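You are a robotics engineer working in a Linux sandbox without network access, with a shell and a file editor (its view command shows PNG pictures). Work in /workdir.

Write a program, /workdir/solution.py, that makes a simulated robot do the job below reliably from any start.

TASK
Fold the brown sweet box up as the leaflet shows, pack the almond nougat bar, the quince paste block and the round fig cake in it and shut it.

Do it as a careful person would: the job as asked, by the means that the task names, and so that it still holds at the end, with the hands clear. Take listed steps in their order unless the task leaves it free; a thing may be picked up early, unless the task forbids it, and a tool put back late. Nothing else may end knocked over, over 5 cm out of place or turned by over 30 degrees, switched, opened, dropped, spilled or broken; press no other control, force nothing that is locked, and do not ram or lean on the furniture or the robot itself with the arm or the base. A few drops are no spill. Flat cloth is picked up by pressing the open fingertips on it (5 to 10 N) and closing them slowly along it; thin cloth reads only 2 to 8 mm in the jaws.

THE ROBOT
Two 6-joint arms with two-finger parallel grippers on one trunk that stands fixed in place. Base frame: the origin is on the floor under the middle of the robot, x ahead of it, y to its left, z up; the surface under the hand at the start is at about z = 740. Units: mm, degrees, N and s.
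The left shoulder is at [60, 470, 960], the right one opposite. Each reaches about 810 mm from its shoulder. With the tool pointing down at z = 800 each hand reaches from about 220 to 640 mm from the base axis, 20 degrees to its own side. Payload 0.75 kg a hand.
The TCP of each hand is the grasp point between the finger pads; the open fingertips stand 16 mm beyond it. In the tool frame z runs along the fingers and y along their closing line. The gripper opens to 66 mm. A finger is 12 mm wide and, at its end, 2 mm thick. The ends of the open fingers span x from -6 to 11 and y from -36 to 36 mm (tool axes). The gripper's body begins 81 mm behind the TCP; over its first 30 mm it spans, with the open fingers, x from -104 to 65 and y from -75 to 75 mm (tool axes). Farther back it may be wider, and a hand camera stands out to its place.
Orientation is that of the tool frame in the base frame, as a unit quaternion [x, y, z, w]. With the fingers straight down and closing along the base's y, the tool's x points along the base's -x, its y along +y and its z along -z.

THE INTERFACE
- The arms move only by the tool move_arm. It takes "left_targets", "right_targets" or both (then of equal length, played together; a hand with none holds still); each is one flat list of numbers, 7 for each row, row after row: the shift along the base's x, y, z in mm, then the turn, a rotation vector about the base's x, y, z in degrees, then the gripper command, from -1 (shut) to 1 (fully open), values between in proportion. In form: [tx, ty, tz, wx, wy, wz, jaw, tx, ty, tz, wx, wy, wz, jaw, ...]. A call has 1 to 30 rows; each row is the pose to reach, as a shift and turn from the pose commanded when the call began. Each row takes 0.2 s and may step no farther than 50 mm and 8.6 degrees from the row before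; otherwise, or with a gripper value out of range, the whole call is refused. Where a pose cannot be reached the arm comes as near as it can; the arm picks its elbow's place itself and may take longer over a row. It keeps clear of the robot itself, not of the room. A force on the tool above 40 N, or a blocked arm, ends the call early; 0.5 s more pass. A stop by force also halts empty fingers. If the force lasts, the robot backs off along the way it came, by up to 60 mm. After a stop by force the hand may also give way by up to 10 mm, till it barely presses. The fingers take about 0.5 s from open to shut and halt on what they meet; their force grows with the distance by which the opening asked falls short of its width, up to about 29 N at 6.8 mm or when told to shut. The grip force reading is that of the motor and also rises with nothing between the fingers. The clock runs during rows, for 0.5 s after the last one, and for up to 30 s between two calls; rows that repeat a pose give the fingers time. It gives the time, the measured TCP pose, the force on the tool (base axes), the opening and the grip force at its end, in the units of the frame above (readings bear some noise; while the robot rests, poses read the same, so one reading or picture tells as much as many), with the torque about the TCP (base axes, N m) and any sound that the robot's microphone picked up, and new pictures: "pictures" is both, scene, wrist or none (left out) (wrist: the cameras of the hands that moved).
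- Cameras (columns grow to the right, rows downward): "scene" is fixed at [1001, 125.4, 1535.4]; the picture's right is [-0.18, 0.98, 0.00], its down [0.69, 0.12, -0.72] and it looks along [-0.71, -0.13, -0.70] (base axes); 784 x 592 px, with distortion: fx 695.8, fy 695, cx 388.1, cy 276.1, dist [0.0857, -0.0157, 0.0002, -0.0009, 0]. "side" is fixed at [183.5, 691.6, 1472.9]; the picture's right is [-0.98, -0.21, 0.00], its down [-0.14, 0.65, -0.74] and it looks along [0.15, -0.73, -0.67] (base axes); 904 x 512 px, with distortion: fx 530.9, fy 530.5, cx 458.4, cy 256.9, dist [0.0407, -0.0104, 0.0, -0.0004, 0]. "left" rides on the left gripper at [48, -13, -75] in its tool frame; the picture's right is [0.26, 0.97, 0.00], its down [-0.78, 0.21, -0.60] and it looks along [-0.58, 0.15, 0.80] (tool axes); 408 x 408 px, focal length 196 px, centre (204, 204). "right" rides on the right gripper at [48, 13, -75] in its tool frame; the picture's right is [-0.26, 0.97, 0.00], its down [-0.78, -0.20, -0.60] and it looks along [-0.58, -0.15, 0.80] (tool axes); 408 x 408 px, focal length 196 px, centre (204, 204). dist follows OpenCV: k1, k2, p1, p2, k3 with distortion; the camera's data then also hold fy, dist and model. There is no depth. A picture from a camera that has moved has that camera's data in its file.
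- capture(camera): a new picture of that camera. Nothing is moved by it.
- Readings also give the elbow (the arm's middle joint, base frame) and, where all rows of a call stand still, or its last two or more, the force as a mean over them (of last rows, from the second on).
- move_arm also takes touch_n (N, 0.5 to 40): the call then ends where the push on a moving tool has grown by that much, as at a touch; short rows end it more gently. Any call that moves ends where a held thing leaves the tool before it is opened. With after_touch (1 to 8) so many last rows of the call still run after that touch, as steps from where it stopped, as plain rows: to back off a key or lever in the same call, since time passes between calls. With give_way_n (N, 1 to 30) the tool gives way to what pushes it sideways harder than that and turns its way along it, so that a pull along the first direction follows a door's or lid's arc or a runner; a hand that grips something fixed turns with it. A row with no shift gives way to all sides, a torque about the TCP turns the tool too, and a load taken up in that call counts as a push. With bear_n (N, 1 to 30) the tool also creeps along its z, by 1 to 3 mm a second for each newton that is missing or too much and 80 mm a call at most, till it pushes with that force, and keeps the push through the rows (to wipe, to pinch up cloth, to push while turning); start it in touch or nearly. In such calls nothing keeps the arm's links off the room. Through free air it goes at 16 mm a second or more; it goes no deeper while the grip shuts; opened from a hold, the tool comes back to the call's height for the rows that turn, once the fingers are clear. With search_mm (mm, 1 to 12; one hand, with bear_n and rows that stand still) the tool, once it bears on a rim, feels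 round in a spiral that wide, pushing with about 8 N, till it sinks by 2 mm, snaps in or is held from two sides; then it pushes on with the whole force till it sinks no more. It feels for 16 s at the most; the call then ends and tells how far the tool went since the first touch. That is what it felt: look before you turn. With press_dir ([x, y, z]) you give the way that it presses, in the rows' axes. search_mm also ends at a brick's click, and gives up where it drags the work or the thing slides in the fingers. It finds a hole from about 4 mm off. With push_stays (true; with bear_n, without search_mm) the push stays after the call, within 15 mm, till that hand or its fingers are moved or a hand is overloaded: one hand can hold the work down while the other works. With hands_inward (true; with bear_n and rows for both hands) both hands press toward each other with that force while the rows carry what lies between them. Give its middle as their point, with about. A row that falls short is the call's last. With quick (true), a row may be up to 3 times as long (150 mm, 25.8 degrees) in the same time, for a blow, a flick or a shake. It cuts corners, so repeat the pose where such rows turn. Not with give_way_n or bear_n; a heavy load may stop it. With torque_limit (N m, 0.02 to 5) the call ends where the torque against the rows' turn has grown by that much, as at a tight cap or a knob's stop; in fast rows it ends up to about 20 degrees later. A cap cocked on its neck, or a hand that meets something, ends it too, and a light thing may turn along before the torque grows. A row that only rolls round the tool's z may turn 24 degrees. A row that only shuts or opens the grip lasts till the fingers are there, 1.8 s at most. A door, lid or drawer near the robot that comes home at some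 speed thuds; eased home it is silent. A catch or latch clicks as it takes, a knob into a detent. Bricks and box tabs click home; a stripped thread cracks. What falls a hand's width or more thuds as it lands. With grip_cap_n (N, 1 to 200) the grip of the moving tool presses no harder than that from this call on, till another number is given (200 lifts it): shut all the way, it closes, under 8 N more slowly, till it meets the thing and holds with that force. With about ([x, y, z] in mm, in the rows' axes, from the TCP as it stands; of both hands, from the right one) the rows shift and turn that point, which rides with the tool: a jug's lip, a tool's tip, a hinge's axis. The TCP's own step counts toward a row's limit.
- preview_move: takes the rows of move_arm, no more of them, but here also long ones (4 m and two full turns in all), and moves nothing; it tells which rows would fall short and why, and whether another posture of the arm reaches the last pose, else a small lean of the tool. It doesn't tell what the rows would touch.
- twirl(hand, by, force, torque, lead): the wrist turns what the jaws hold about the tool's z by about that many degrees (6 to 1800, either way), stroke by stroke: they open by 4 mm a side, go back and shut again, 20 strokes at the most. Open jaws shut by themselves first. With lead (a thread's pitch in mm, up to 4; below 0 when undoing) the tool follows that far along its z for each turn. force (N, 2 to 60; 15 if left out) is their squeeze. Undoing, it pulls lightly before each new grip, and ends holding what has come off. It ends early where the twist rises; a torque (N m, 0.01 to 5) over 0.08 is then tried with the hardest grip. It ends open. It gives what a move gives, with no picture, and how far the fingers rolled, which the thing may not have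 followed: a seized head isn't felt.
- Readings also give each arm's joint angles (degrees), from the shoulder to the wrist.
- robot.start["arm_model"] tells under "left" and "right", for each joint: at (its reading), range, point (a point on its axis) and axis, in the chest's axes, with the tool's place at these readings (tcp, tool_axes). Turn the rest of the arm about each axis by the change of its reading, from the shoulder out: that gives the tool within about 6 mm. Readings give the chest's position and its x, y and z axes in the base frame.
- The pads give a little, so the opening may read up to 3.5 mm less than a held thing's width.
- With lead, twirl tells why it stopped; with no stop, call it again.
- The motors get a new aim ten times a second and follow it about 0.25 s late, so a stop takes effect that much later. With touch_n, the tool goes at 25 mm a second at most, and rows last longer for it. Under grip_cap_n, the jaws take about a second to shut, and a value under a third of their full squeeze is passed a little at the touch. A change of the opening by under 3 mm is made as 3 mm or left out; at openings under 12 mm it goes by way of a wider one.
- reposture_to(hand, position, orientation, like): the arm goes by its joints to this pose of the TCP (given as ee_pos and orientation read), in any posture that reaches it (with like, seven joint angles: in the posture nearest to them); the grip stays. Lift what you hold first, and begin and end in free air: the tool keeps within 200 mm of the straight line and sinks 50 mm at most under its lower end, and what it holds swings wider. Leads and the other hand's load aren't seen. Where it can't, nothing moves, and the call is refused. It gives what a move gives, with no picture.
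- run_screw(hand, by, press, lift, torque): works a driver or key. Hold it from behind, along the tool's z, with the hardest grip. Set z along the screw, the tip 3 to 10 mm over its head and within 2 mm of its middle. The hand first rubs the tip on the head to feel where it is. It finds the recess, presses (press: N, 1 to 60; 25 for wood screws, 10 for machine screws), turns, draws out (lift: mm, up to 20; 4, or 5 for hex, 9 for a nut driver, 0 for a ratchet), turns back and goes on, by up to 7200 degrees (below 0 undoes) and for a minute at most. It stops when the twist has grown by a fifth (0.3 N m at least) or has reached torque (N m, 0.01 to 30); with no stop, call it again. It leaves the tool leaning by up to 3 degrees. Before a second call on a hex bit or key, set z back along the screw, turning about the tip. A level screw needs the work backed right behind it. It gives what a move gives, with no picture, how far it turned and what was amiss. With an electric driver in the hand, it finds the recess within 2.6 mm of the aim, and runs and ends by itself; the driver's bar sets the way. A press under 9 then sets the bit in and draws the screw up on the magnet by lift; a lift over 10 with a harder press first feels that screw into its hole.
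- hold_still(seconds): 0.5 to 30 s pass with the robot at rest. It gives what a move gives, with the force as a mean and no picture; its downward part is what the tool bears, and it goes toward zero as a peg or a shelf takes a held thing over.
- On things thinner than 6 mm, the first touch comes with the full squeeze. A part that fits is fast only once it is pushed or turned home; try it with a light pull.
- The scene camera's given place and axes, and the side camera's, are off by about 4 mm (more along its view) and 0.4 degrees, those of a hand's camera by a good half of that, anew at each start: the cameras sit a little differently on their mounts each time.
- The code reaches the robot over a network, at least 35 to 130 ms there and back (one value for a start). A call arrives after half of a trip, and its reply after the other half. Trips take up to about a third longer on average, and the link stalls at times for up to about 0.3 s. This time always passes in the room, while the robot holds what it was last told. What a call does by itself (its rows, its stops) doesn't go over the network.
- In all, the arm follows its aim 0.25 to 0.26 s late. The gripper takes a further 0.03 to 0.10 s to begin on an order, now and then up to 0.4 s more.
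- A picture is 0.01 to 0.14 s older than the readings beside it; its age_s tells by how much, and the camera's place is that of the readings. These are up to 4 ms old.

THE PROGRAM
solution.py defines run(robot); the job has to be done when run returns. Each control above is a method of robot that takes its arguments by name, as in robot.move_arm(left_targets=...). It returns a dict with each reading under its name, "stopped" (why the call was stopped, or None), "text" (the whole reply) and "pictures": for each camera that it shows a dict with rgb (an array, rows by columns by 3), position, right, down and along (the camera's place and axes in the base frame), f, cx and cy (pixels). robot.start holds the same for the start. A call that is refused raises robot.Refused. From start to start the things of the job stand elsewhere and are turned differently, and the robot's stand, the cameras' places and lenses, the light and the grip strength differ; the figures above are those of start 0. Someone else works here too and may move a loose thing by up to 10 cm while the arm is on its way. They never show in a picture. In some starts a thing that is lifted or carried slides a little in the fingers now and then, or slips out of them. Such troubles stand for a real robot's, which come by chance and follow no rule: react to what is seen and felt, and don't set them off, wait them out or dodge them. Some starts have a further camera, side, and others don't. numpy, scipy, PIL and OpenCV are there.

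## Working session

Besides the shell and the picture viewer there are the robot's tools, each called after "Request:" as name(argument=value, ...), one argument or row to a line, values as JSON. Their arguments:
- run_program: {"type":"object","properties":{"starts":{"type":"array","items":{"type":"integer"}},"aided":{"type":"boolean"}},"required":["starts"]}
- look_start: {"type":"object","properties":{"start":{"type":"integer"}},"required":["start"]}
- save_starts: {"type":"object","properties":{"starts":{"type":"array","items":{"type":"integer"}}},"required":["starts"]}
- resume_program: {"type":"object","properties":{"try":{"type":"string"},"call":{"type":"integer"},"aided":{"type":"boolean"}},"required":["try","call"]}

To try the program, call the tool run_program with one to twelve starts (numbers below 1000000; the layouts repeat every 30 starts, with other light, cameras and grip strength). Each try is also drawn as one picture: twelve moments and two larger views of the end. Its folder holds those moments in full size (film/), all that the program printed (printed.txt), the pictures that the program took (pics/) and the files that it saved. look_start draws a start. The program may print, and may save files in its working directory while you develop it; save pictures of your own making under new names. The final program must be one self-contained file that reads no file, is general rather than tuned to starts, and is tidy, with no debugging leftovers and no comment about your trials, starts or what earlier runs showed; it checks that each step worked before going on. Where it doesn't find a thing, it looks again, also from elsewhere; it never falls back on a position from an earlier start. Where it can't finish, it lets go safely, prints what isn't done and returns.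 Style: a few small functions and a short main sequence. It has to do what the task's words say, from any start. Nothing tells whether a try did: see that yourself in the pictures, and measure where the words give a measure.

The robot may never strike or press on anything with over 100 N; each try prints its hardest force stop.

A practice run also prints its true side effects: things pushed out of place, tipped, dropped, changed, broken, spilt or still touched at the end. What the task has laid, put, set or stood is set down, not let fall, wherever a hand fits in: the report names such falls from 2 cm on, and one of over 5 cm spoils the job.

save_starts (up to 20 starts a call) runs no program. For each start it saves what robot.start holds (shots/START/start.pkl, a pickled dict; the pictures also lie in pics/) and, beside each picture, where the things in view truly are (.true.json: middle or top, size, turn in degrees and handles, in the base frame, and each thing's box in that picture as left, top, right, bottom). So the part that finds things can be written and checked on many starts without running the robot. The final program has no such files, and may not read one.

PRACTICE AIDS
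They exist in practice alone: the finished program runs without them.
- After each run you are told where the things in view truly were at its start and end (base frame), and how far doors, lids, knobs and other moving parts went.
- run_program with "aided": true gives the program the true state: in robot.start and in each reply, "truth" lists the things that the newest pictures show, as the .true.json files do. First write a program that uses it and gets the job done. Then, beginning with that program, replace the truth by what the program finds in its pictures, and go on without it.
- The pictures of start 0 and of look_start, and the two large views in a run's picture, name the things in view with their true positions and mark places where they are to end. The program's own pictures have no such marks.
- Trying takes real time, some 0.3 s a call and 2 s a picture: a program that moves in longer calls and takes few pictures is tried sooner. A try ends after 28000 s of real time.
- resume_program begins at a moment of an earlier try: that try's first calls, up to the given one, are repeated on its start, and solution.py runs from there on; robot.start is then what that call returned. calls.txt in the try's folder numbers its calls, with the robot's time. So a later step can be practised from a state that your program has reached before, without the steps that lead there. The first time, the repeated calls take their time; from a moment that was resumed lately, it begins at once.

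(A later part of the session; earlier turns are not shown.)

```bash
cd /workdir && cat src/a_geom.py src/b_model.py
```

```text
from itertools import product, takewhile

import cv2
import numpy as np
from scipy.ndimage import gaussian_filter1d, map_coordinates, minimum_filter1d
from scipy.spatial.transform import Rotation

# ------------------------------------------------------------------ geometry (mm, degrees)

X, Y, Z = np.eye(3)
TABLE = 740.0
HANDS = ("left", "right")


def unit(v):
    return np.asarray(v, float) / np.linalg.norm(v)


def rot(axis, degrees):
    return cv2.Rodrigues(unit(axis) * np.radians(degrees))[0]


def from_rotvec(degrees):
    return cv2.Rodrigues(np.radians(np.asarray(degrees, float)))[0]


def rotvec(R):
    return Rotation.from_matrix(R).as_rotvec(degrees=True)


def pose(R=np.eye(3), p=(0, 0, 0)):
    T = np.eye(4)
    T[:3, :3], T[:3, 3] = R, p
    return T


def inv(T):
    return pose(T[:3, :3].T, -T[:3, 3] @ T[:3, :3])


def turn_about(point, axis, degrees):
    R = rot(axis, degrees)
    return pose(R, point - R @ point)


def apply(T, points):
    return np.asarray(points, float) @ T[:3, :3].T + T[:3, 3]


def nudged(T, step):
    """T shifted by step[:3] and turned about its own origin by step[3:], in base axes."""
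    return pose(from_rotvec(step[3:]) @ T[:3, :3], T[:3, 3] + step[:3])


def step_between(A, B):
    return np.r_[B[:3, 3] - A[:3, 3], rotvec(B[:3, :3] @ A[:3, :3].T)]


def in_polygon(polygon, points):
    x, y = points[:, 0, None], points[:, 1, None]
    a = np.asarray(polygon, float)
    b = np.roll(a, -1, 0)
    across = a[:, 0] + (y - a[:, 1]) * (b[:, 0] - a[:, 0]) / (b[:, 1] - a[:, 1] + 1e-9)
    return (((a[:, 1] > y) != (b[:, 1] > y)) & (x < across)).sum(1) % 2 == 1


class Chain:
    """The kinematics of one arm."""

    JOINTS = [0, 1, 3, 4, 5, 6]

    def __init__(self, start, hand):
        model, chest = start["arm_model"][hand], np.array(start["chest position"])
        self.at, self.limits, points, axes = (
            np.array(model[key])[self.JOINTS] for key in ("at", "range", "point", "axis"))
        self.points, self.axes = points + chest, np.array([unit(a) for a in axes])
        axes = Rotation.from_matrix(np.array(model["tool_axes"]).T).as_matrix()
        self.tool = pose(axes, np.array(model["tcp"]) + chest)

    def links(self, q):
        """The tool's pose, and a point on each joint's axis with that axis."""
        T, points, axes = np.eye(4), [], []
        for point, axis, turn in zip(self.points, self.axes, q - self.at):
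            points.append(apply(T, point))
            axes.append(T[:3, :3] @ axis)
            T = T @ turn_about(point, axis, turn)
        return T @ self.tool, np.array(points), np.array(axes)

    def fk(self, q):
        return self.links(q)[0]

    def jacobian(self, q):
        T, points, axes = self.links(q)
        return T, np.vstack([np.radians(np.cross(axes, T[:3, 3] - points)).T, axes.T])

    def ik(self, T, q):
        """The joint angles near q that give the pose T, or None."""
        q = np.array(q, float)
        for _ in range(40):
            here, J = self.jacobian(q)
            miss = step_between(here, T)
            if np.abs(miss).max() < 0.02:
                return q
            step = np.linalg.solve(J.T @ J + 1e-3 * np.eye(6), J.T @ miss)
            q += step * min(1, 20 / np.abs(step).max())
        return None

    def torques(self, q, point, force):
        """The joint torques (N m) that exert a force at a point of the tool."""
        T, points, axes = self.links(q)
        return (np.cross(apply(T, point) - points, force) * axes).sum(1) / 1000

    def weight(self, q):
        """The joint torques (N m) from the arm's own weight."""
        T, points, axes = self.links(q)
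        middles = [points[0], points[[1, 2]].mean(0), points[[2, 4]].mean(0), points[3],
                   points[[4, 5]].mean(0), apply(T, [-8, 0, -100])]
        loads = np.triu(np.tile([0, 7.8, 7.4, 0, 1.5, 6.4], (6, 1)))
        return (np.cross(loads @ middles - loads.sum(1)[:, None] * points, -Z) * axes).sum(1) / 1000

    def margin(self, q):
        return min((q - self.limits[:, 0]).min(), (self.limits[:, 1] - q).min())


# ------------------------------------------------------------------ the blank
# Box frame: origin in the middle of the bottom panel, Y toward the lid, Z up.

CARD = 3.0


def both_sides(half):
    return half + [(-x, y) for x, y in half[::-1]]


def mirrored(outline, sx, sy=1):
    return [(sx * x, sy * y) for x, y in outline][::sx * sy]


def blank_panels():
    """name: (parent, point on the crease, crease axis, outline lying flat, anticlockwise)."""
    ear = [(94.5, 93), (142.5, 93), (142.5, 136), (133, 153.3), (94.5, 153.3)]
    wing = [(87, 153), (100.5, 158.5), (114.5, 174), (131.5, 205), (131.5, 308), (87, 326)]
    inner = [(33, -208.5), (35, -211.5), (65, -211.5), (67, -208.5), (85.5, -208.5), (88, -156.5)]
    side = [(91.5, -93), (144.5, -93), (144.5, 93), (91.5, 93)]
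    panels = {
        "base": (None, 0 * X, X, both_sides([(91.5, -96.5), (91.5, 96.5)])),
        "front": ("base", -96.5 * Y, -X, both_sides([(91.5, -149.5), (91.5, -96.5)])),
        "top": ("front", -149.5 * Y, -X, both_sides([(88, -156.5), (88, -149.5)])),
        "inner": ("top", -156.5 * Y, -X, both_sides(inner)),
        "back": ("base", 96.5 * Y, X, both_sides([(91.5, 96.5), (91.5, 149.5)])),
        "lid": ("back", 149.5 * Y, X, both_sides([(87, 149.5), (87, 332.5)])),
        "flap": ("lid", 332.5 * Y, X, both_sides([(82, 332.5), (70.5, 376.5)])),
    }
    for s, tag in ((1, "R"), (-1, "L")):
        panels["side" + tag] = ("base", s * 91.5 * X, -s * Y, mirrored(side, s))
        panels["earF" + tag] = ("side" + tag, -93 * Y, -X, mirrored(ear, s, -1))
        panels["earB" + tag] = ("side" + tag, 93 * Y, X, mirrored(ear, s))
        panels["wing" + tag] = ("lid", s * 87 * X, -s * Y, mirrored(wing, s))
    return panels


PANELS = blank_panels()
NAMES = list(PANELS)
FOLDS = NAMES[1:]


def panel_frames(box, angles):
    """For each panel, the map from flat-blank coordinates to the base frame."""
    frames = {"base": box}
    for name in FOLDS:
        parent, point, axis, _ = PANELS[name]
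        frames[name] = frames[parent] @ turn_about(point, axis, angles.get(name, 0))
    return frames


def carried_by(fold, name):
    return name is not None and (name == fold or carried_by(fold, PANELS[name][0]))


CUT, SLIT, CREASE = range(3)


def blank_marks(spacing=5):
    """Points along the cuts, slits and creases: rows of x, y, outward normal, kind, panel."""
    def on_card(p):
        return any(in_polygon(panel[3], p[None])[0] for panel in PANELS.values())

    marks = [(s * x, -91.2, 0, 1, SLIT, 0) for s in (1, -1) for x in range(35, 66, 4)]
    for index, (name, (parent, point, axis, outline)) in enumerate(PANELS.items()):
        corners = np.array(outline, float)
        for a, b in zip(corners, np.roll(corners, -1, 0)):
            normal, count = unit([b[1] - a[1], a[0] - b[0]]), int(np.linalg.norm(b - a) / spacing)
            for p in a + np.outer((np.arange(count) + 0.5) / max(count, 1), b - a):
                if not on_card(p + 0.5 * normal):
                    marks.append((*p, *normal, CUT, index))
                    if name.startswith("ear") and on_card(p + 6 * normal):
                        marks.append((*(p + 1.5 * normal), *normal, SLIT, index))
                elif parent and abs((p - point[:2]) @ normal) < 0.1:
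                    marks.append((*p, *normal, CREASE, index))
    return np.array(marks)


MARKS = blank_marks()
CARRIES = np.array([[carried_by(fold, name) for fold in FOLDS] for name in NAMES])


def outlines(frames):
    return [apply(frames[name], [(x, y, 0) for x, y in PANELS[name][3]]) for name in NAMES]


def outside(panel, radius, off=0, **angles):
    """A point outside a panel's middle line, in the box frame, so far from its crease."""
    return apply(panel_frames(np.eye(4), angles)[panel], PANELS[panel][1] + [0, radius, -CARD / 2 - off])
```

```bash
cd /workdir && cat src/c_vision.py
```

```text
# ------------------------------------------------------------------ seeing


def camera_pose(picture):
    axes = np.array([picture["right"], picture["down"], picture["along"]]).T
    return pose(Rotation.from_matrix(axes).as_matrix(), picture["position"])


def project(picture, camera, points):
    q = (points - camera[:3, 3]) @ camera[:3, :3]
    depth = np.maximum(q[..., 2], 5)
    x, y = q[..., 0] / depth, q[..., 1] / depth
    if "dist" in picture:
        k1, k2, p1, p2, k3 = picture["dist"]
        r = np.minimum(x * x + y * y, 1.5)
        bend = 1 + k1 * r + k2 * r * r + k3 * r ** 3
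        x, y = (x * bend + 2 * p1 * x * y + p2 * (r + 2 * x * x),
                y * bend + p1 * (r + 2 * y * y) + 2 * p2 * x * y)
    return np.stack([picture["f"] * x + picture["cx"],
                     picture.get("fy", picture["f"]) * y + picture["cy"]], -1)


def first_hit(frames, eye, points):
    """How far along each ray (0 at the eye, 1 at the point) card is first met, and which panel."""
    reach, which = np.full(len(points), np.inf), np.full(len(points), -1)
    for index, name in enumerate(NAMES):
        back = inv(frames[name])
        e, d = apply(back, eye), (points - eye) @ back[:3, :3].T
        t = (np.sign(e[2]) * CARD / 2 - e[2]) / (d[:, 2] + 1e-9)
        hit = (t > 0) & (t < reach) & in_polygon(PANELS[name][3], e + t[:, None] * d)
        reach[hit], which[hit] = t[hit], index
    return reach, which


UNKNOWN, GREEN, BROWN, WHITE, ORANGE, PURPLE = range(6)


def colour_classes(red, yellow, value):
    """The colour of each pixel, from the logarithms of red over green and of green over blue."""
    warm = (yellow > 0.075) & (red > 0.01)
    rules = {
        UNKNOWN: value < 40,
        GREEN: (red < -0.04) & (yellow > -0.03) & (yellow - red > 0.13),
        PURPLE: (red > 0.05) & (yellow < -0.15),
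        WHITE: (np.abs(yellow) <= 0.075) & (value > 140),
        ORANGE: warm & (red > 0.08) & ((yellow < 1.25 * red) | (red > 0.27)) & (value + 200 * red > 200),
        BROWN: warm & (yellow > red),
    }
    return np.select(list(rules.values()), list(rules)).astype(np.uint8)


class View:
    """One picture, with the arm's joint readings if its camera rides on a hand."""

    def __init__(self, name, picture, q=None):
        self.name, self.picture, self.q = name, picture, q
        self.read = camera_pose(picture)
        rgb = picture["rgb"].astype(np.float32)
        red, green, blue = np.moveaxis(np.log(rgb + 12), 2, 0)
        self.channels = red - green, green - blue, np.log(rgb.mean(2) + 10), rgb.max(2)
        self.colours = colour_classes(*(cv2.GaussianBlur(self.channels[k], (0, 0), 0.7) for k in (0, 1, 3)))

    def profiles(self, uv, normal, offsets):
        along = np.c_[-normal[:, 1], normal[:, 0]][:, None]
        line = uv[:, None] + offsets[:, None] * normal[:, None]
        lines = np.array([line + k * along for k in (-1.5, 0, 1.5)])
        return [map_coordinates(c, [lines[..., 1], lines[..., 0]], order=1, mode="nearest").mean(0)
                for c in self.channels]


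def visible_marks(view, camera, frames, angles):
    """The marks that should show: their rows, places, pixels and outward normals in the picture."""
    eye, kind, panel = camera[:3, 3], MARKS[:, 4], MARKS[:, 5].astype(int)
    F = np.array([frames[name] for name in NAMES])[panel]
    points = np.einsum("nij,nj->ni", F[:, :3, :2], MARKS[:, :2]) + F[:, :3, 3]
    outward, face = np.einsum("nij,nj->ni", F[:, :3, :2], MARKS[:, 2:4]), F[:, :3, 2]
    facing = np.sign(((eye - points) * face).sum(1))
    rim_shows = (kind == CUT) & (((eye - points) * outward).sum(1) > 0)
    points = points + face * (CARD / 2 * np.where(rim_shows, -facing, facing))[:, None]
    distance = np.linalg.norm(points - eye, axis=1)
    across = np.cross(np.cross(face, outward), points - eye)
    across *= (np.sign((across * outward).sum(1)) / (np.linalg.norm(across, axis=1) + 1e-9))[:, None]
    uv = project(view.picture, camera, points)
    normal = project(view.picture, camera, points + np.cross(face, outward)) - uv
    normal = np.c_[normal[:, 1], -normal[:, 0]] / (np.linalg.norm(normal, axis=1)[:, None] + 1e-9)
    normal *= np.sign(((project(view.picture, camera, points + across) - uv) * normal).sum(1))[:, None]
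    size = np.array(view.channels[0].shape[::-1])
    shown = ((points - eye) @ camera[:3, 2] > 20) & (uv > 3).all(1) & (uv < size - 4).all(1)
    reach, which = first_hit(frames, eye, points)
    shown &= (reach > 1 - 4 / distance) | (which == panel)
    pixel = (distance / view.picture["f"])[:, None]
    beyond = [first_hit(frames, eye, points + across * np.maximum(k * pixel, k))[1] for k in (2.5, 5)]
    bent = np.abs([0] + [angles[name] for name in FOLDS])[panel] > 8
    shown &= np.where(kind == CUT, (beyond[0] < 0) & (beyond[1] < 0), (facing > 0) & ~bent)
    return MARKS[shown], points[shown], uv[shown], normal[shown]


def find_marks(view, kind, uv, normal, span):
    """Search along each normal for its mark; gives which were found, and where."""
    offsets = np.arange(-span - 6, span + 6.1, 0.5)
    red, _, light, value = view.profiles(uv, normal, offsets)
    lit = minimum_filter1d(value, 13) > 55
    cut = -gaussian_filter1d(red, 2.5, order=1) * 6.3 / 0.06 * lit
    cut *= np.roll(red, 6, 1) > -0.03
    flanks = np.minimum(np.roll(red, 12, 1), np.roll(red, -12, 1)) > -0.02
    slit = gaussian_filter1d(light, 2.5, order=2) * 80 * flanks
    crease = gaussian_filter1d(light, 5, order=2) * 2400
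    crease *= (minimum_filter1d(red, 25) > -0.02) & (minimum_filter1d(value, 25) > 70)
    score = np.choose(kind.astype(int)[:, None], [cut, slit, crease])[:, 12:-12]
    offsets = offsets[12:-12]
    best = (np.minimum(score, 4 + score / 20) * np.exp(-0.5 * (offsets / span) ** 2)).argmax(1)
    inner, rows = np.clip(best, 1, len(offsets) - 2), np.arange(len(best))
    a, b, c = (score[rows, inner + k] for k in (-1, 0, 1))
    shift = offsets[inner] + np.clip(0.25 * (a - c) / (a - 2 * b + c - 1e-9), -1, 1)
    return (b > 1) & (best == inner), uv + shift[:, None] * normal


class World:
    """What is known of the box, the arms' joint errors and the cameras' mounts, with its spread."""

    SPREADS = {
        "box": [30, 30, 0.3, 0.05, 0.05, 8], "folds": [0.05] * len(FOLDS),
        "left joints": [1.5, 1.2, 1.5, 3, 3, 3.5], "right joints": [1.5, 1.2, 1.5, 3, 3, 3.5],
        "left foot": [1.5] * 3 + [0.2] * 3, "right foot": [1.5] * 3 + [0.2] * 3,
        "left": [2, 2, 2, 0.3, 0.3, 0.3], "right": [2, 2, 2, 0.3, 0.3, 0.3],
        "scene": [5, 5, 5, 0.4, 0.4, 0.4], "side": [5, 5, 5, 0.4, 0.4, 0.4],
        "left play": [0.7] * 3 + [0.15] * 3, "right play": [0.7] * 3 + [0.15] * 3,
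    }

    def __init__(self, chains):
        self.chains = chains
        ends = np.cumsum([len(s) for s in self.SPREADS.values()])
        self.part = {k: np.arange(e - len(s), e) for (k, s), e in zip(self.SPREADS.items(), ends)}
        self.x = np.zeros(ends[-1])
        self.cov = np.diag(np.concatenate(list(self.SPREADS.values())) ** 2)

    def __getitem__(self, key):
        return self.x[self.part[key]]

    def reset(self, index, value, spread):
        self.x[index] = value
        self.cov[index, :] = self.cov[:, index] = 0
        self.cov[index, index] = np.square(spread)

    def expect(self, **folds):
        """Give folds a new guess, each as (angle, spread)."""
        for name, (angle, spread) in folds.items():
            self.reset(self.part["folds"][FOLDS.index(name)], angle, spread)

    def loosen(self, shift, turn):
        index = self.part["box"][[0, 1, 5]]
        self.cov[index, index] += np.square([shift, shift, turn])

    @property
    def box(self):
        x = self["box"]
        return pose(from_rotvec([x[3], x[4], 0]) @ rot(Z, x[5]), x[:3])

    @property
    def angles(self):
        return dict(zip(FOLDS, self["folds"]))

    @property
    def frames(self):
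        return panel_frames(self.box, self.angles)

    def correction(self, hand, q):
        """The map from where a hand is read to where it is."""
        chain = self.chains[hand]
        return self.foot(hand) @ chain.fk(q + self[hand + " joints"]) @ inv(chain.fk(q))

    def foot(self, hand):
        """How the arm as a whole stands off its nominal place."""
        shoulder = pose(p=self.chains[hand].points[1])
        return nudged(shoulder, self[hand + " foot"]) @ inv(shoulder)

    def camera(self, view):
        mount = self[view.name]
        camera = view.read @ pose(from_rotvec(mount[3:]), mount[:3])
        if view.q is None:
            return camera
        return nudged(self.correction(view.name, view.q) @ camera, self[view.name + " play"])

    def slopes(self, view, camera, frames, points, panel, normal):
        """How each point's distance from its mark in the picture changes with the state."""
        uv = project(view.picture, camera, points)
        g = np.array([((project(view.picture, camera, points + 0.1 * a) - uv) * normal).sum(1) * 10
                      for a in (X, Y, Z)]).T

        def turning(point, axes):
            return np.radians(np.cross(points - point, g) @ np.transpose(axes))

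        J = np.zeros((len(points), len(self.x)))
        J[:, self.part["box"]] = np.c_[g, turning(self["box"][:3], np.eye(3))]
        for k, name in enumerate(FOLDS):
            F, (_, point, axis, _) = frames[name], PANELS[name]
            J[:, self.part["folds"][k]] = turning(apply(F, point), F[:3, :3] @ axis) * CARRIES[panel, k]
        J[:, self.part[view.name]] = -np.c_[g @ camera[:3, :3], turning(camera[:3, 3], camera[:3, :3].T)]
        if view.q is not None:
            J[:, self.part[view.name + " play"]] = -np.c_[g, turning(camera[:3, 3], np.eye(3))]
            _, pivots, axes = self.chains[view.name].links(view.q + self[view.name + " joints"])
            J[:, self.part[view.name + " foot"]] = -np.c_[g, turning(pivots[1], np.eye(3))]
            J[:, self.part[view.name + " joints"]] = -np.array(list(map(turning, pivots, axes))).T
        return J, uv

    def observe(self, views, rounds=7):
        """Fit the state to these pictures, narrowing the search round by round."""
        for hand in HANDS:
            self.reset(self.part[hand + " play"], 0, self.SPREADS[hand + " play"])
        prior, known, spread = self.x.copy(), np.linalg.inv(self.cov), self.cov
        for step in range(rounds):
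            found, frames = [], self.frames
            for view in views:
                camera = self.camera(view)
                marks, points, uv, normal = visible_marks(view, camera, frames, self.angles)
                panel = marks[:, 5].astype(int)
                J, _ = self.slopes(view, camera, frames, points, panel, normal)
                doubt = np.sqrt(np.einsum("ni,ij,nj->n", J, spread, J))
                span = np.clip(2.2 * doubt * 0.62 ** step, 2.5, 40)
                usable = span < np.array([99, 20, 9])[marks[:, 4].astype(int)]
                seen, where = np.zeros(len(span), bool), uv.copy()
                for low, high in ((0, 3), (3, 5), (5, 9), (9, 16), (16, 26), (26, 40)):
                    pick = usable & (span > low) & (span <= high)
                    if pick.any():
                        seen[pick], where[pick] = find_marks(view, marks[pick, 4], uv[pick], normal[pick], high)
                miss = ((uv - where) * normal).sum(1)
                found.append((J[seen], miss[seen], span[seen], marks[seen]))
                view.tally = marks, seen & (np.abs(miss) < 1.5), uv, where
            J, miss, span, marks = (np.concatenate(part) for part in zip(*found))
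            move = np.zeros(len(self.x))
            for _ in range(6):
                weight = np.where(marks[:, 4] == CREASE, 0.3, 1) / (0.45 * span) ** 2
                weight /= 1 + ((miss + J @ move) / (0.25 * span)) ** 2
                H = known + J.T @ (J * weight[:, None])
                move = -np.linalg.solve(H, J.T @ (weight * miss) + known @ (self.x - prior))
            self.x += move
        self.cov = np.linalg.inv(H)

    def overhead(self, view, middle, reach, mm):
        """The colours that a view shows on a level square round a point; rows go along x, columns along y."""
        steps = np.arange(-(reach // mm), reach // mm + 1) * mm
        grid = middle + np.stack(np.meshgrid(steps, steps, [0], indexing="ij"), -1)[:, :, 0]
        uv = project(view.picture, self.camera(view), grid).astype(np.float32)
        return cv2.remap(view.colours, np.clip(uv, -9, 9999), None, cv2.INTER_NEAREST)

    def match(self, views, parts, likes, middle, reach, yaws, mm):
        """Where near a point a thing's outline fits best: its place, its yaw, and the fit in the best view (1 at most).

        The thing is made of convex parts, and `likes` tells how much each colour speaks for it.
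        """
        size = np.linalg.norm(np.vstack(parts), axis=1).max()
        rim, half = int((8 + size / 16) / mm), int((1.15 * size + 30) / mm)
        maps = [np.float32(likes)[self.overhead(view, middle, reach + half * mm, mm)] for view in views]
        eyes, best = [self.camera(view)[:3, 3] - middle for view in views], (-np.inf,)
        for yaw in yaws:
            fits = []
            for eye, evidence in zip(eyes, maps):
                inside = np.zeros((2 * half + 1,) * 2, np.float32)
                for part in parts:
                    rays = part @ rot(Z, yaw).T - eye
                    flat = (eye - rays * eye[2] / rays[:, 2:])[:, 1::-1] / mm + half
                    cv2.fillConvexPoly(inside, cv2.convexHull(np.int32(np.round(16 * flat))), 1, shift=4)
                around = cv2.dilate(inside, cv2.getStructuringElement(cv2.MORPH_ELLIPSE, (2 * rim + 1,) * 2)) - inside
                shape = inside / inside.sum() - around / max(around.sum(), 1)
                fits.append(cv2.matchTemplate(evidence, shape / 2, cv2.TM_CCORR))
            total = cv2.GaussianBlur(sum(fits), (0, 0), 1)
            cell = np.unravel_index(total.argmax(), total.shape)
            if total[cell] > best[0]:
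                best = total[cell], middle + [*(np.array(cell) - reach // mm) * mm, 0], yaw, max(fit[cell] for fit in fits)
        return best[1:]

    def locate_box(self, views, reach, turn):
        """Search round the box's last place, and move it there if it has clearly left; gives the fit."""
        parts = outlines(panel_frames(np.eye(4), self.angles))
        middle = (np.vstack(parts).max(0) + np.vstack(parts).min(0)) / 2 * Y
        was, heading = apply(self.box, middle), self["box"][5]
        place, yaw, fit = self.match(views, [part - middle for part in parts], [0, -1, 1, -0.5, 0, -1], was, reach,
                                     heading + np.arange(-turn, turn + 1, 3), 6)
        if fit > 0.4 and (np.linalg.norm(place - was) > 10 or abs(yaw - heading) > 4):
            x, y, _ = place - rot(Z, yaw) @ middle
            self.x[self.part["box"][[0, 1, 5]]] = x, y, yaw
            self.loosen(8, 2.5)
        return fit


class Sweet:
    """A sweet's shape and colours, and where it was last seen."""

    def __init__(self, name, size, likes, grip, spot):
        self.name, self.likes, self.grip, self.spot = name, likes, grip, np.array([*spot, 0])
        self.length, self.width, self.height = size
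        self.round = self.length == self.width
        outline = [rot(Z, a)[:2, 0] for a in range(0, 360, 20)] if self.round else both_sides([(1, -1), (1, 1)])
        self.corners = np.array([(x, y, z) for x, y in outline for z in (-1, 1)]) * size / 2
        self.radius = np.linalg.norm(self.corners[0, :2])
        self.middle, self.yaw = None, 0

    @property
    def pose(self):
        return pose(rot(Z, self.yaw), self.middle)

    def search(self, world, views, near, reach):
        """Its likeliest middle and yaw near a place, and how well it fits there."""
        middle, yaw = np.array([*near[:2], TABLE + self.height / 2]), 0
        for span, turns, mm in ((reach, np.arange(0, 180, 15), 5), (16, np.arange(-15, 16, 2.5), 1)):
            middle, yaw, fit = world.match(views, [self.corners], self.likes, middle, span, [0] if self.round else yaw + turns, mm)
        return middle, yaw, fit


class Tabletop:
    """A map of where the table is and of what stands on it, apart from the blank and the sweets."""

    MIDDLE, REACH, MM = np.array([450, 0, TABLE]), 800, 4

    def __init__(self, world, views, sweets):
        green = np.any([world.overhead(view, self.MIDDLE, self.REACH, self.MM) == GREEN for view in views], 0)
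        green = cv2.morphologyEx(np.uint8(green), cv2.MORPH_CLOSE, np.ones((3, 3)))
        loose = np.zeros_like(green)
        for shape in outlines(world.frames) + [apply(sweet.pose, sweet.corners) for sweet in sweets]:
            cv2.fillConvexPoly(loose, cv2.convexHull(np.int32(np.c_[self.cells(shape)[::-1]])), 1)
        loose = cv2.dilate(loose, np.ones((17, 17)))
        green = cv2.morphologyEx(green, cv2.MORPH_OPEN, np.ones((5, 5)))
        pieces = cv2.connectedComponents(green | loose)[1]
        green &= pieces == pieces[self.cells(world["box"])]
        self.top = cv2.fillConvexPoly(np.zeros_like(green), cv2.convexHull(cv2.findNonZero(green)), 1)
        free = self.top & (green | loose)
        self.room, self.depth = (cv2.distanceTransform(part, cv2.DIST_L2, 5) * self.MM for part in (free, self.top - free))

    def cells(self, points):
        offset = np.asarray(points)[..., :2] - self.MIDDLE[:2] + self.REACH
        return tuple(np.round(np.clip(offset, 0, 2 * self.REACH) / self.MM).astype(int).T)

    def edge(self, y):
        """The x at which the table begins."""
        return self.MIDDLE[0] - self.REACH + self.MM * self.top[:, self.cells([0, y])[1]].argmax()
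```

```bash
cd /workdir && cat src/d_motion.py
```

```text
# ------------------------------------------------------------------ moving

TIP = np.array([2.5, 0, 16.0])  # the middle of the fingertips in the tool frame
OPEN = 66.0
DOWN = np.diag([-1.0, 1, -1])
GIVE = np.array([0.5, 0.216, 0.252, 0.73, 0.7, 2.0])  # degrees that each joint yields per N m
SAG = np.array([0, 0.16, 0.185, 0.55, 0.42, 0])  # degrees per N m of the arm's own weight
DRAG = np.array([[0.3, 0.2, 0.28, 0.15, 0.13, 0.3], [0, 0.075, 0.065, 0, 0, 0]])  # friction: flat, by weight
CALIBRATION = [(340, 150, 900, 25, 10, 20), (380, 110, 840, 15, -15, 100), (300, 130, 830, 35, 15, 60), (340, 90, 850, 30, -10, 0)]


class Failed(Exception):
    """A step that cannot be finished."""


def tool(tip, along, closing, finger=0.0):
    """The tool pose with its fingers along `along`, and the fingertip at tool y = finger on `tip`."""
    z = unit(along)
    y = unit(closing - (closing @ z) * z)
    R = np.array([np.cross(y, z), y, z]).T
    return pose(R, np.asarray(tip, float) - R @ (TIP + finger * Y))


class Aim:
    """A true tool pose with its finger gap and the force that the fingertips are to exert."""

    def __init__(self, T, gap, force=(0, 0, 0)):
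        self.T, self.gap, self.force = T, gap, np.asarray(force, float)

    def toward(self, other, share):
        return Aim(nudged(self.T, step_between(self.T, other.T) * share),
                   self.gap + (other.gap - self.gap) * share, self.force + (other.force - self.force) * share)


class Arm:
    """One arm: its readings, the pose last commanded, and where it truly is."""

    def __init__(self, hand, world, start):
        self.hand, self.world, self.chain = hand, world, world.chains[hand]
        self.side = np.sign(self.chain.points[0][1])
        self.update(start)
        self.restart(self.read)

    def update(self, reply):
        hand = self.hand
        self.read = pose(Rotation.from_quat(reply[hand + "_orientation"]).as_matrix(), reply[hand + "_ee_pos"])
        self.q = np.array(reply[hand + "_joint angles"])[Chain.JOINTS]
        self.width, self.force = reply[hand + "_grip_width"], np.array(reply[hand + "_ft_force"])

    def restart(self, commanded):
        self.commanded, self.aim = commanded, Aim(self.true, self.width)
        self.planned = self.strained = self.q
        self.heading, self.trim = np.zeros(6), np.zeros(6)

    @property
    def true(self):
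        return self.world.correction(self.hand, self.q) @ self.read

    def solve(self, T, q):
        """The joint readings near q at which the tool truly is at T, or None if out of reach."""
        error = self.world[self.hand + " joints"]
        q = self.chain.ik(inv(self.world.foot(self.hand)) @ T, q + error)
        return q - error if q is not None and self.chain.margin(q - error) > 0.3 else None

    def posture(self, T):
        """The joint readings, with the elbow up and the wrist unflipped, that put the tool at T, or None."""
        x, y, _ = T[:3, 3] - self.chain.points[0]
        for roll in (0, 120, -120):
            q = self.solve(T, np.array([np.degrees(np.arctan2(y, x)) * self.chain.axes[0, 2], 30, 90, 0, 60, roll]))
            if q is not None and q[4] > 0:
                return q
        return None

    def at(self, q):
        return self.world.foot(self.hand) @ self.chain.fk(q + self.world[self.hand + " joints"])

    def command_for(self, aim):
        """The pose to command so that the soft joints end up at the aim and exert its force."""
        q = self.solve(nudged(aim.T, self.trim), self.planned)
        if q is None:
            raise Failed(f"the {self.hand} hand cannot reach {aim.T[:3, 3].round()}")
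        weight, push = self.chain.weight(q), self.chain.torques(q, TIP, aim.force)
        strained = q + 0.2 * GIVE * push
        self.heading = np.clip(self.heading + (strained - self.strained) / 0.1, -1, 1)
        self.planned, self.strained = q, strained
        q = q - SAG * weight + GIVE * push + (DRAG[0] + DRAG[1] * np.abs(weight - push)) * self.heading
        return self.chain.fk(np.clip(q, *(self.chain.limits + [0.2, -0.2]).T))


class Rig:
    """The robot with what it knows of its world."""

    def __init__(self, robot):
        self.robot = robot
        self.world = World({hand: Chain(robot.start, hand) for hand in HANDS})
        self.arms = {hand: Arm(hand, self.world, robot.start) for hand in HANDS}
        self.fixed = [name for name in robot.start["pictures"] if name not in HANDS]

    def move(self, paths, speed=25, rest=0, **options):
        """Take arms through their aims in step, at most `speed` mm a row."""
        rows = {arm: [] for arm in paths}
        for aims in zip(*paths.values()):
            count = 1 + int(max(
                max(np.linalg.norm(span[:3]) / speed, np.linalg.norm(span[3:]) / 6)
                + np.linalg.norm(aim.force - arm.aim.force) / 6
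                for arm, aim in zip(paths, aims) for span in [step_between(arm.aim.T @ pose(p=TIP), aim.T @ pose(p=TIP))]))
            for arm, aim in zip(paths, aims):
                steps = [arm.aim.toward(aim, (k + 1) / count) for k in range(count)]
                rows[arm] += [(arm.command_for(step), step.gap) for step in steps]
                arm.aim = aim
        rows = {arm: r + r[-1:] * rest for arm, r in rows.items()}
        for first in range(0, len(rows[arm]), 30):
            reply = self.send({arm: r[first:first + 30] for arm, r in rows.items()}, **options)
            if reply["stopped"]:
                raise Failed(reply["stopped"])
        return reply

    def send(self, rows, **options):
        targets = {arm.hand + "_targets": [float(v) for T, gap in r for v in (
            *step_between(arm.commanded, T), np.clip(2 * gap / OPEN - 1, -1, 1))] for arm, r in rows.items()}
        reply = self.robot.move_arm(**targets, **options)
        for arm in self.arms.values():
            arm.update(reply)
        for arm, r in rows.items():
            arm.commanded = r[-1][0]
            if reply["stopped"]:
                arm.restart(arm.chain.fk(arm.q - SAG * arm.chain.weight(arm.q)))
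        return reply

    def go(self, arm, T, gap=None, force=(0, 0, 0), **options):
        return self.move({arm: [Aim(T, arm.aim.gap if gap is None else gap, force)]}, **options)

    def travel(self, goals, height=85):
        """Stop pushing, then go up, across by the joints, and down to the goals."""
        def raised(T):
            return pose(p=max(TABLE + height - apply(T, TIP)[2], 0) * Z) @ T

        paths = {}
        for arm, goal in goals.items():
            here, gap = arm.aim.T, arm.aim.gap
            ends = arm.solve(raised(here), arm.planned), arm.posture(raised(goal.T))
            if any(q is None for q in ends):
                raise Failed(f"the {arm.hand} hand has no way to {goal.T[:3, 3].round()}")
            paths[arm] = [Aim(here, gap)] + [Aim(raised(arm.at(q)), g) for q, g in zip(
                np.linspace(*ends, 4), np.linspace(gap, goal.gap, 4))] + [goal]
        return self.move(paths)

    def park(self, *arms):
        self.travel({arm: Aim(pose(DOWN, [340, arm.side * 380, 930]), OPEN) for arm in arms or self.arms.values()}, 110)

    def reposture(self, arm, T):
        """Go by the joints to a pose as it is read; the commanded pose is known from then on."""
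        arm.update(self.robot.reposture_to(
            hand=arm.hand, position=T[:3, 3].tolist(), orientation=Rotation.from_matrix(T[:3, :3]).as_quat().tolist()))
        arm.restart(T)

    def wait(self, seconds):
        reply = self.robot.hold_still(seconds=seconds)
        for arm in self.arms.values():
            arm.update(reply)

    def view(self, name):
        picture = self.robot.capture(camera=name)["pictures"][name]
        return View(name, picture, self.arms[name].q if name in HANDS else None)

    def views(self, *arms):
        return [self.view(name) for name in self.fixed + [arm.hand for arm in arms]]

    def look(self, *arms, shift=2.0):
        """Find the box again with the fixed cameras and those of these hands; gives how far it has moved."""
        views, corners = self.views(*arms), np.vstack(outlines(self.world.frames)[0])
        self.world.locate_box(views[:len(self.fixed)], 150, 30)
        self.world.loosen(shift, shift / 3)
        self.world.observe(views)
        return np.linalg.norm(outlines(self.world.frames)[0] - corners, axis=1).max()

    def find_blank(self):
        """Find the flat blank, then look at it from several poses of each hand to learn that arm's errors."""
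        for arm in self.arms.values():
            self.reposture(arm, pose(DOWN, [330, arm.side * 380, 980]))
        self.world.x[self.world.part["box"]] = 450, 0, TABLE + CARD / 2, 0, 0, 0
        views = self.views()
        if self.world.locate_box(views + [View(name, self.robot.start["pictures"][name]) for name in self.fixed], 400, 180) <= 0.4:
            raise Failed("the blank is not to be seen")
        self.world.observe(views)
        for arm in self.arms.values():
            for x, y, z, tilt, nod, turn in CALIBRATION:
                R = rot(X, -arm.side * tilt) @ rot(Y, nod) @ rot(Z, -arm.side * turn) @ DOWN
                self.go(arm, pose(R, [x, arm.side * y, z]), speed=35, rest=1)
                self.look(arm, shift=0)
            self.park(arm)
```

```bash
cd /workdir && cat src/e_fold.py
```

```text
# ------------------------------------------------------------------ folding
# Steps are planned in the box frame with X away from the robot; for a blank that lies the other
# way round they are mirrored and the hands swap their parts.

SET = 0.55  # the share of a bend that a crease keeps


def facing(along, closing):
    return tool(0 * X, along, np.asarray(closing, float))[:3, :3]


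def tilted(toward, degrees):
    """The turn that leans an upright tool's wrist toward a level direction."""
    return rot(np.cross(Z, toward), degrees)


class Job:
    """The rig, with the hand at the front wall and the hand at the lid."""

    def __init__(self, rig, table):
        self.rig, self.world, self.table = rig, rig.world, table
        self.sense = 1 if self.world.box[0, 0] > 0 else -1
        self.lidder, self.fronter = (rig.arms[hand] for hand in HANDS[::self.sense])

    def name(self, kind, side):
        return kind + ("R" if side * self.sense > 0 else "L")

    def aim(self, point, R, gap, force=(0, 0, 0), on=TIP, box=None):
        """The aim that puts the tool's point `on` at a point of the box."""
        frame = (self.world.box if box is None else box) @ np.diag([self.sense, 1, 1, 1])
        T = frame @ pose(R, np.asarray(point, float) - R @ on) @ np.diag([1, self.sense, 1, 1])
        return Aim(T, gap, frame[:3, :3] @ np.asarray(force, float))

    def resting(self, arm, x, y, tilt=28, z=1.5, force=0.0, box=None):
        """The aim of open fingertips on the card, with the wrist leaning toward its own end of the blank."""
        back = Y if arm is self.lidder else -Y
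        R = tilted(back, tilt) @ facing(-Z, np.cross(Z, back))
        return self.aim([x, y, z], R, 50, -force * Z, TIP - 5.5 * X, box)

    def other(self, arm):
        return self.lidder if arm is self.fronter else self.fronter

    def hold(self, arm, *spot):
        """Press the card on the table with one hand, once it is seen to lie under that hand."""
        for _ in range(3):
            self.rig.travel({arm: self.resting(arm, *spot, z=70)})
            if self.rig.look(arm) < 15:
                self.rig.move({arm: [self.resting(arm, *spot, z=12)]})
                return self.rig.move({arm: [self.resting(arm, *spot), self.resting(arm, *spot, force=25)]}, speed=6)
        raise Failed("the box does not lie still")

    def work(self, arm, aims, **options):
        """Take one hand through its aims while the other, which holds the card down, leans against its push."""
        holder = self.other(arm)
        held = [Aim(holder.aim.T, holder.aim.gap, [*(-0.6 * aim.force[:2]), holder.aim.force[2]]) for aim in aims]
        return self.rig.move({arm: aims, holder: held}, **options)

    def slide(self, step, spots):
        """Drag the blank, with the hands pressing on it at these spots."""
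        boxes = [nudged(self.world.box, step * share) for share in np.linspace(0, 1.15, 5)]
        paths = {}
        for arm, spot in spots.items():
            aims = [self.resting(arm, *spot, box=box) for box in boxes]
            way = unit(apply(aims[-1].T, TIP) - apply(aims[0].T, TIP) + 1e-6)
            paths[arm] = [aims[0]] + [Aim(aim.T, aim.gap, 9 * (0.4 * way - Z)) for aim in aims] + [
                aims[-1], self.resting(arm, *spot, z=12, box=boxes[-1])]
        self.rig.travel({arm: self.resting(arm, *spot, z=12) for arm, spot in spots.items()})
        self.rig.move(paths, speed=10)
        self.world.x[self.world.part["box"]] += step
        self.rig.look(*spots, shift=10)

    def place(self, x, y, yaw, front_spot=(0, -150), lid_spot=(0, 200, 20)):
        """Slide the blank till it lies at a place."""
        for tries in range(5):
            step = step_between(self.world.box, pose(rot(Z, 90 + (yaw - 90) * self.sense), [x, self.sense * y, 0])) * [1, 1, 0, 0, 0, 1]
            if np.linalg.norm(step * [1, 1, 0, 0, 0, 3]) < 12 + 3 * tries:
                return
            self.slide(step, {self.fronter: front_spot, self.lidder: lid_spot})
        raise Failed("the blank does not slide")

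    def pad(self, crease, out, beside, flip=1):
        """The aims of a finger pad behind a panel of the bottom, for each angle and radius of its swing."""
        closing, hinge = flip * np.cross(beside, Z), np.cross(out, Z)
        corner = TIP + (closing @ out) * OPEN / 2 * Y + 6 * flip * X

        def at(angle, radius, push=0, lift=0, lean=13, roll=22, yaw=-3, above=0):
            R = rot(np.cross(beside, out), yaw) @ tilted(out, lean) @ tilted(beside, roll) @ facing(-Z, closing)
            panel = rot(hinge, angle)
            return self.aim(crease + panel @ (radius * out - CARD / 2 * Z) + above * Z, R, OPEN,
                            panel @ (lift * Z - push * out), corner)

        return at

    def swing(self, arm, crease, out, width, beside, flip=1):
        """Get a finger pad under the edge of a flat panel.

        One corner of the fingertip lifts the edge by friction as the hand rolls about the other,
        which stays on the table. A twist then hands the edge over to the pad above that lower corner.
        """
        at = self.pad(crease, out, beside, flip)
        self.rig.travel({arm: at(0, width + 9, 0, 0, 7, -3, 12, 12)})
        self.work(arm, [at(0, width + off, push, -press, 7, -3, 12, 0.6)
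                        for off, push, press in ((9, 0, 0), (8, 0, 4), (2, 5, 4), (1, 13, 4))]
                  + [at(0, width + 2, 13, -4, 7, 28, 12), at(0, width - 1, 13, -4, 13, 28, -6)], speed=4)
        self.feel_edge(arm)
        return at

    def raised(self, at, width, angles, grip, lean=13, roll=22, press=3):
        """The aims of a swing in which the fingertip creeps from the panel's edge to the radius `grip`."""
        return [at(angle, np.interp(angle, [10, 90], [width, grip]), np.interp(angle, [30, 60], [9, 0]),
                   np.interp(angle, [120, 154], [3, press]), np.interp(angle, [40, 85], [13, lean]),
                   np.interp(angle, [30, 80], [22, roll]), above=np.interp(angle, [30, 70], [-5, 0])) for angle in angles]

    def feel_edge(self, arm):
        """A finger that has lost the edge runs on ahead of its aim, for nothing takes its push."""
        ahead = (apply(arm.true, TIP) - apply(arm.aim.T, TIP)) @ unit(arm.aim.force * [1, 1, 0])
        if ahead > 7:
            raise Failed("the finger slipped off the edge")

    def crease(self, arm, fold, crease, out, width, beside, bend, flip=1, lean=13, roll=22, press=3):
        """Bend a flat panel well past upright and hold it there, so that it springs back to upright."""
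        at = self.swing(arm, np.array(crease, float), out, width, beside, flip)
        self.work(arm, self.raised(at, width, np.linspace(12, 60, 5), width - 8, lean, roll), speed=6)
        self.work(arm, self.raised(at, width, np.linspace(75, bend, 7), width - 8, lean, roll, press), speed=8)
        self.rig.wait(5)
        self.rig.snap("bent", arm.hand)
        self.work(arm, [at(angle, width - 7, 0, 0, lean, roll) for angle in np.linspace(bend - 15, bend * 0.45, 5)], speed=12)
        self.world.expect(**{fold: (SET * bend, 6)})
        self.rig.go(arm, pose(p=60 * Z) @ arm.aim.T)
        self.rig.look(arm)

    def side_wall(self, side):
        if side > 0:
            outward = np.clip(340 - apply(self.world.box, 205 * Y)[0], 0, 90)
            self.place(max(355, self.table.edge(-70 * self.sense) + 75), -115, 0, lid_spot=(outward, 205, 15))
        else:
            self.place(max(420, self.table.edge(-80 * self.sense) + 165), 0, 10)
        self.hold(self.lidder, -40 * side, 45)
        self.world.expect(**{self.name(ear, side): (-15, 6) for ear in ("earF", "earB")})
        self.crease(self.fronter, self.name("side", side), [91.5 * side, -55, 0], side * X, 53, -Y, 154, press=14)

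    def ear(self, arm, side, end, start=-10):
        """Take an ear loosely between the fingers and turn it round its crease, well past square."""
        bend = 157 if end > 0 else 142

        def at(angle, gap, above=0):
            turn, out = rot(Z, side * end * angle), np.interp(angle, [100, 140], [0, end > 0])
            return self.aim([side * 91.5, end * 93, 20 + 14 * out + above] + turn @ ((42 + 8 * out) * end * Y),
                            turn @ rot(Z, -90 * side * end) @ DOWN, gap)

        self.rig.travel({arm: at(start, 56)})
        self.work(arm, [at(start, 7)], rest=2)
        self.work(arm, [at(angle, 7) for angle in np.linspace(start + 15, bend, 9)])
        self.rig.wait(3)
        self.work(arm, [at(bend - 25, 10), at(85, 20), at(80, 40), at(80, 40, 65)])
        self.world.expect(**{self.name("earF" if end < 0 else "earB", side): (SET * bend, 6)})

    def ears(self, end):
        arm = self.lidder if end > 0 else self.fronter
        self.place(390, -5, 0)
        self.rig.park(arm)
        self.hold(self.other(arm), *((0, -150, 15) if end > 0 else (0, 125, 20)))
        for side in (1, -1):
            self.ear(arm, side, end)
        self.rig.look(arm)

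    def front_wall(self):
        self.hold(self.lidder, 5, 140, 22)
        at = self.swing(self.fronter, -96.5 * Y, -Y, 112, X, -1)
        self.work(self.fronter, self.raised(at, 112, np.linspace(6, 104, 13), 92), speed=8)
        self.rig.wait(2)
        self.work(self.fronter, [at(70, 100), at(50, 104), at(35, 125)], speed=12)
        self.world.expect(front=(45, 8), top=(0, 4), inner=(0, 4))

    def straighten(self, side):
        at = self.pad(np.array([91.5 * side, -55, 0]), side * X, -Y)
        self.rig.travel({self.fronter: at(50, 52)}, 110)
        self.work(self.fronter, [at(75, 44), at(94, 44, 0, 1.5), at(70, 46)], speed=6)

    def inner_wall(self):
        """One finger rolls the inner wall over and down while the other backs the front wall; then they pinch both."""
        arm = self.fronter

        def at(y, z, lean, gap, push=(0, 0)):
            return self.aim([0, y, z], tilted(-Y, lean) @ DOWN, gap, (0, *push), TIP + gap / 2 * Y)

        for side in (1, -1):
            self.straighten(side)
        self.rig.travel({arm: at(-205, 62, 35, 54)}, 125)
        self.rig.look(arm)
        self.work(arm, [at(-150, 75, 35, 54), at(-120, 92, 35, 54), at(-99, 98, 35, 54, (3, 0)),
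                        at(-78, 96, 35, 54, (3, -1)), at(-61, 86, 35, 54, (2, -2))], speed=6)
        self.work(arm, [at(-52, 72, 32, 56, (1, -3)), at(-49, 55, 25, 55, (0, -4)), at(-50, 38, 17, 51, (0, -4)),
                        at(-57, 22, 8, 43, (0, -4)), at(-66, 11, -3, 37, (0, -4)), at(-72, 8, -14, 39, (-3, -3)),
                        at(-72, 13, -14, 39, (-4, 1))], speed=4)
        self.work(arm, [at(-76, 15, -14, 28), at(-82, 17, -14, 21), at(-88, 19, -13, 12), Aim(at(-88, 19, -8, 14).T, 0),
                        Aim(at(-88, 17, 0, 10).T, 0)], speed=1, rest=1)
        self.work(arm, [Aim(at(-88, 17, 0, 10).T, 0)], rest=4, grip_cap_n=7)
        self.work(arm, [Aim(at(-88, 6, 0, 10).T, 0, -10 * Z)], speed=2, rest=2)
        self.rig.snap("down", arm.hand)
        self.work(arm, [at(-73, 9, 0, 40)], rest=3, grip_cap_n=200)
        self.work(arm, [at(-73, 90, 0, 40)])
        self.world.expect(front=(90, 0.5), top=(81, 1), inner=(98, 1), earFL=(90, 0.5), earFR=(90, 0.5), sideL=(88.5, 0.5), sideR=(88.5, 0.5))

    def back_wall(self):
        """Scoop the lid up between the fingers, draw the back wall upright by it, and lay it down again."""
        arm, hinge = self.lidder, 96.5 * Y

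        def at(angle, radius, lean, gap, pull=0, finger=1):
            return self.aim(hinge + rot(X, angle) @ [0, radius, -finger * CARD / 2], tilted(Y, lean) @ DOWN, gap,
                            rot(X, angle) @ (pull * Y), TIP + finger * gap / 2 * Y)

        self.rig.park(arm)
        self.hold(self.fronter, 0, 20, 25)
        pad = self.swing(arm, hinge, Y, 280, X, -1)
        self.work(arm, [pad(0, 277, 9, -2, 32, 16), pad(0, 270, 4, -1, 48, 4), at(2, 250, 50, OPEN)], speed=4)
        self.work(arm, [at(18, 240, 50, OPEN), at(30, 222, 50, 36), at(32, 205, 50, 16)], speed=16)
        self.work(arm, [at(32, 205, 50, 2)], rest=4)
        self.work(arm, [at(angle, 215, 93 - angle, 2, 9) for angle in np.linspace(40, 60, 3)], speed=12)
        self.work(arm, [at(angle, 216, 95 - angle, 2, 9) for angle in np.linspace(70, 100, 4)], speed=12)
        self.rig.wait(2)
        self.rig.snap("back", "scene")
        self.work(arm, [at(angle, 216, 90 - angle, 2, 2) for angle in np.linspace(85, 40, 5)], speed=16)
        self.work(arm, [at(angle, 228, lean, OPEN, finger=-1) for angle, lean in ((35, 45), (20, 20), (0.5, -3))], speed=16)
        self.rig.travel({arm: self.resting(arm, 0, 380, 10, z=110)})
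        self.world.expect(back=(1, 1), lid=(3, 2), flap=(2, 4))

    def wing(self, side):
        if side > 0:
            self.place(max(360, self.table.edge(0) + 65), -140, 0, (0, -20, 20), (0, 250, 10))
        else:
            self.place(max(400, self.table.edge(70 * self.sense) + 112), -235, -10, (0, 170), (0, 330, 20))
        self.rig.travel({self.lidder: self.resting(self.lidder, 0, 380, 10, z=110)})
        self.hold(self.fronter, -20 * side, 187)
        self.crease(self.lidder, self.name("wing", side), [87 * side, 280, 0], side * X, 44.5, Y,
                    *((168, -1, 25, 22) if side > 0 else (164, -1, 22, 18)))

    def flap(self):
        self.crease(self.lidder, "flap", [0, 332.5, 0], Y, 44, -X, 122, 1, 32, 8)

    def poke(self, arm, point, lean, gap=0, force=(0, 0, 0), finger=1):
        """The aim of a hand that leans toward its own end of the box, with its lower fingertip at a point."""
        back = Y if arm is self.lidder else -Y
        return self.aim(point, tilted(back, lean) @ DOWN, gap, force, TIP + finger * gap / 2 * back)

    def fence(self, y, z, tilt=40, force=(0, 0, 0)):
        """The aim of the front hand with both fingertips side by side at a place on the box's middle line."""
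        return self.aim([0, y, z], tilted(-Y, tilt) @ facing(-Z, X), OPEN, force, TIP + 5.5 * X)

    def lift_lid(self):
        arm = self.lidder

        def at(angle, radius, lean, push=0):
            return self.poke(arm, 96.5 * Y + rot(X, angle) @ (radius * Y), lean, 0, -push * Y)

        self.rig.travel({arm: at(18, 280, 44), self.fronter: self.fence(-130, 90)})
        self.rig.look(arm, self.fronter, shift=4)
        self.rig.travel({arm: at(3, 256, 44), self.fronter: self.fence(-116, 42)})
        self.rig.move({arm: [at(0.3, 246, 45)], self.fronter: [self.fence(-98.5, 42)]}, speed=5)
        self.rig.move({arm: [at(0.2, 233, 45, 2)]}, speed=4)
        self.rig.move({arm: [at(4, 230, 54, 2), at(9, 223, 63, 1), at(14, 210, 70)]}, speed=5)
        self.rig.move({arm: [at(20, 195, 70), at(36, 185, 70), at(54, 172, 70)]}, speed=12)
        self.rig.move({arm: [self.poke(arm, outside("lid", 57, back=back, lid=lid), 66, gap, finger=-1) for back, lid, gap in (
            (44, 18, 0), (50, 20, OPEN), (63, 25, OPEN), (76, 31, OPEN), (86, 36, OPEN))]}, speed=6)
        self.rig.snap("86", "scene")

    def shut(self):
        H, F = self.lidder, self.fronter

        def roll(opening, clamp=0, gap=OPEN):
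            return self.poke(H, [0, 98.5, 40], opening + 11.5, gap, -clamp * Y)

        def on_flap(opening, flap, off=0):
            return self.fence(*outside("flap", 24, off, back=90, lid=88 - opening, flap=flap)[1:], 50, (flap - 60) / 18 * Y)

        fence = self.fence(-98.5, 42, force=4 * Y)
        self.rig.move({H: [roll(a, 4) for a in np.linspace(52, 24, 8)] + [roll(24)], F: [fence] * 8 + [Aim(fence.T, OPEN)]})
        self.rig.snap("24", F.hand)
        self.rig.move({F: [self.fence(-130, 70), self.fence(-125, 115, 50), on_flap(24, 60, 10)]}, speed=12)
        self.rig.move({F: [on_flap(24, a) for a in np.linspace(65, 106, 5)]}, speed=3)
        self.rig.snap("flap", F.hand)
        steps = np.linspace(22, 9, 7)
        self.rig.move({F: [on_flap(a, 106) for a in steps], H: [roll(a) for a in steps]}, speed=4)
        self.rig.snap("in", F.hand)
        self.rig.move({F: [self.fence(-108, 70, 45), self.fence(-108, 115, 25), self.fence(-72, 110, 15)]}, speed=10)
        self.rig.move({F: [self.fence(-72, 58, 15), self.fence(-72, 57, 15, -8 * Z)], H: [roll(3)] * 2}, speed=4)
        self.rig.wait(3)
        self.rig.snap("pressed", F.hand)
        self.rig.move({F: [self.fence(-72, 66, 15), self.fence(-87, 66, 0), self.fence(-87, 55, 0), self.fence(-87, 54, 0, -14 * Z)]}, speed=4)
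        self.rig.wait(4)
        self.rig.snap("top", F.hand)
        self.rig.move({H: [self.poke(H, [0, 112, 60], 20, OPEN)]}, speed=5)
        self.rig.park()
        self.rig.snap("end", *self.rig.fixed)
```

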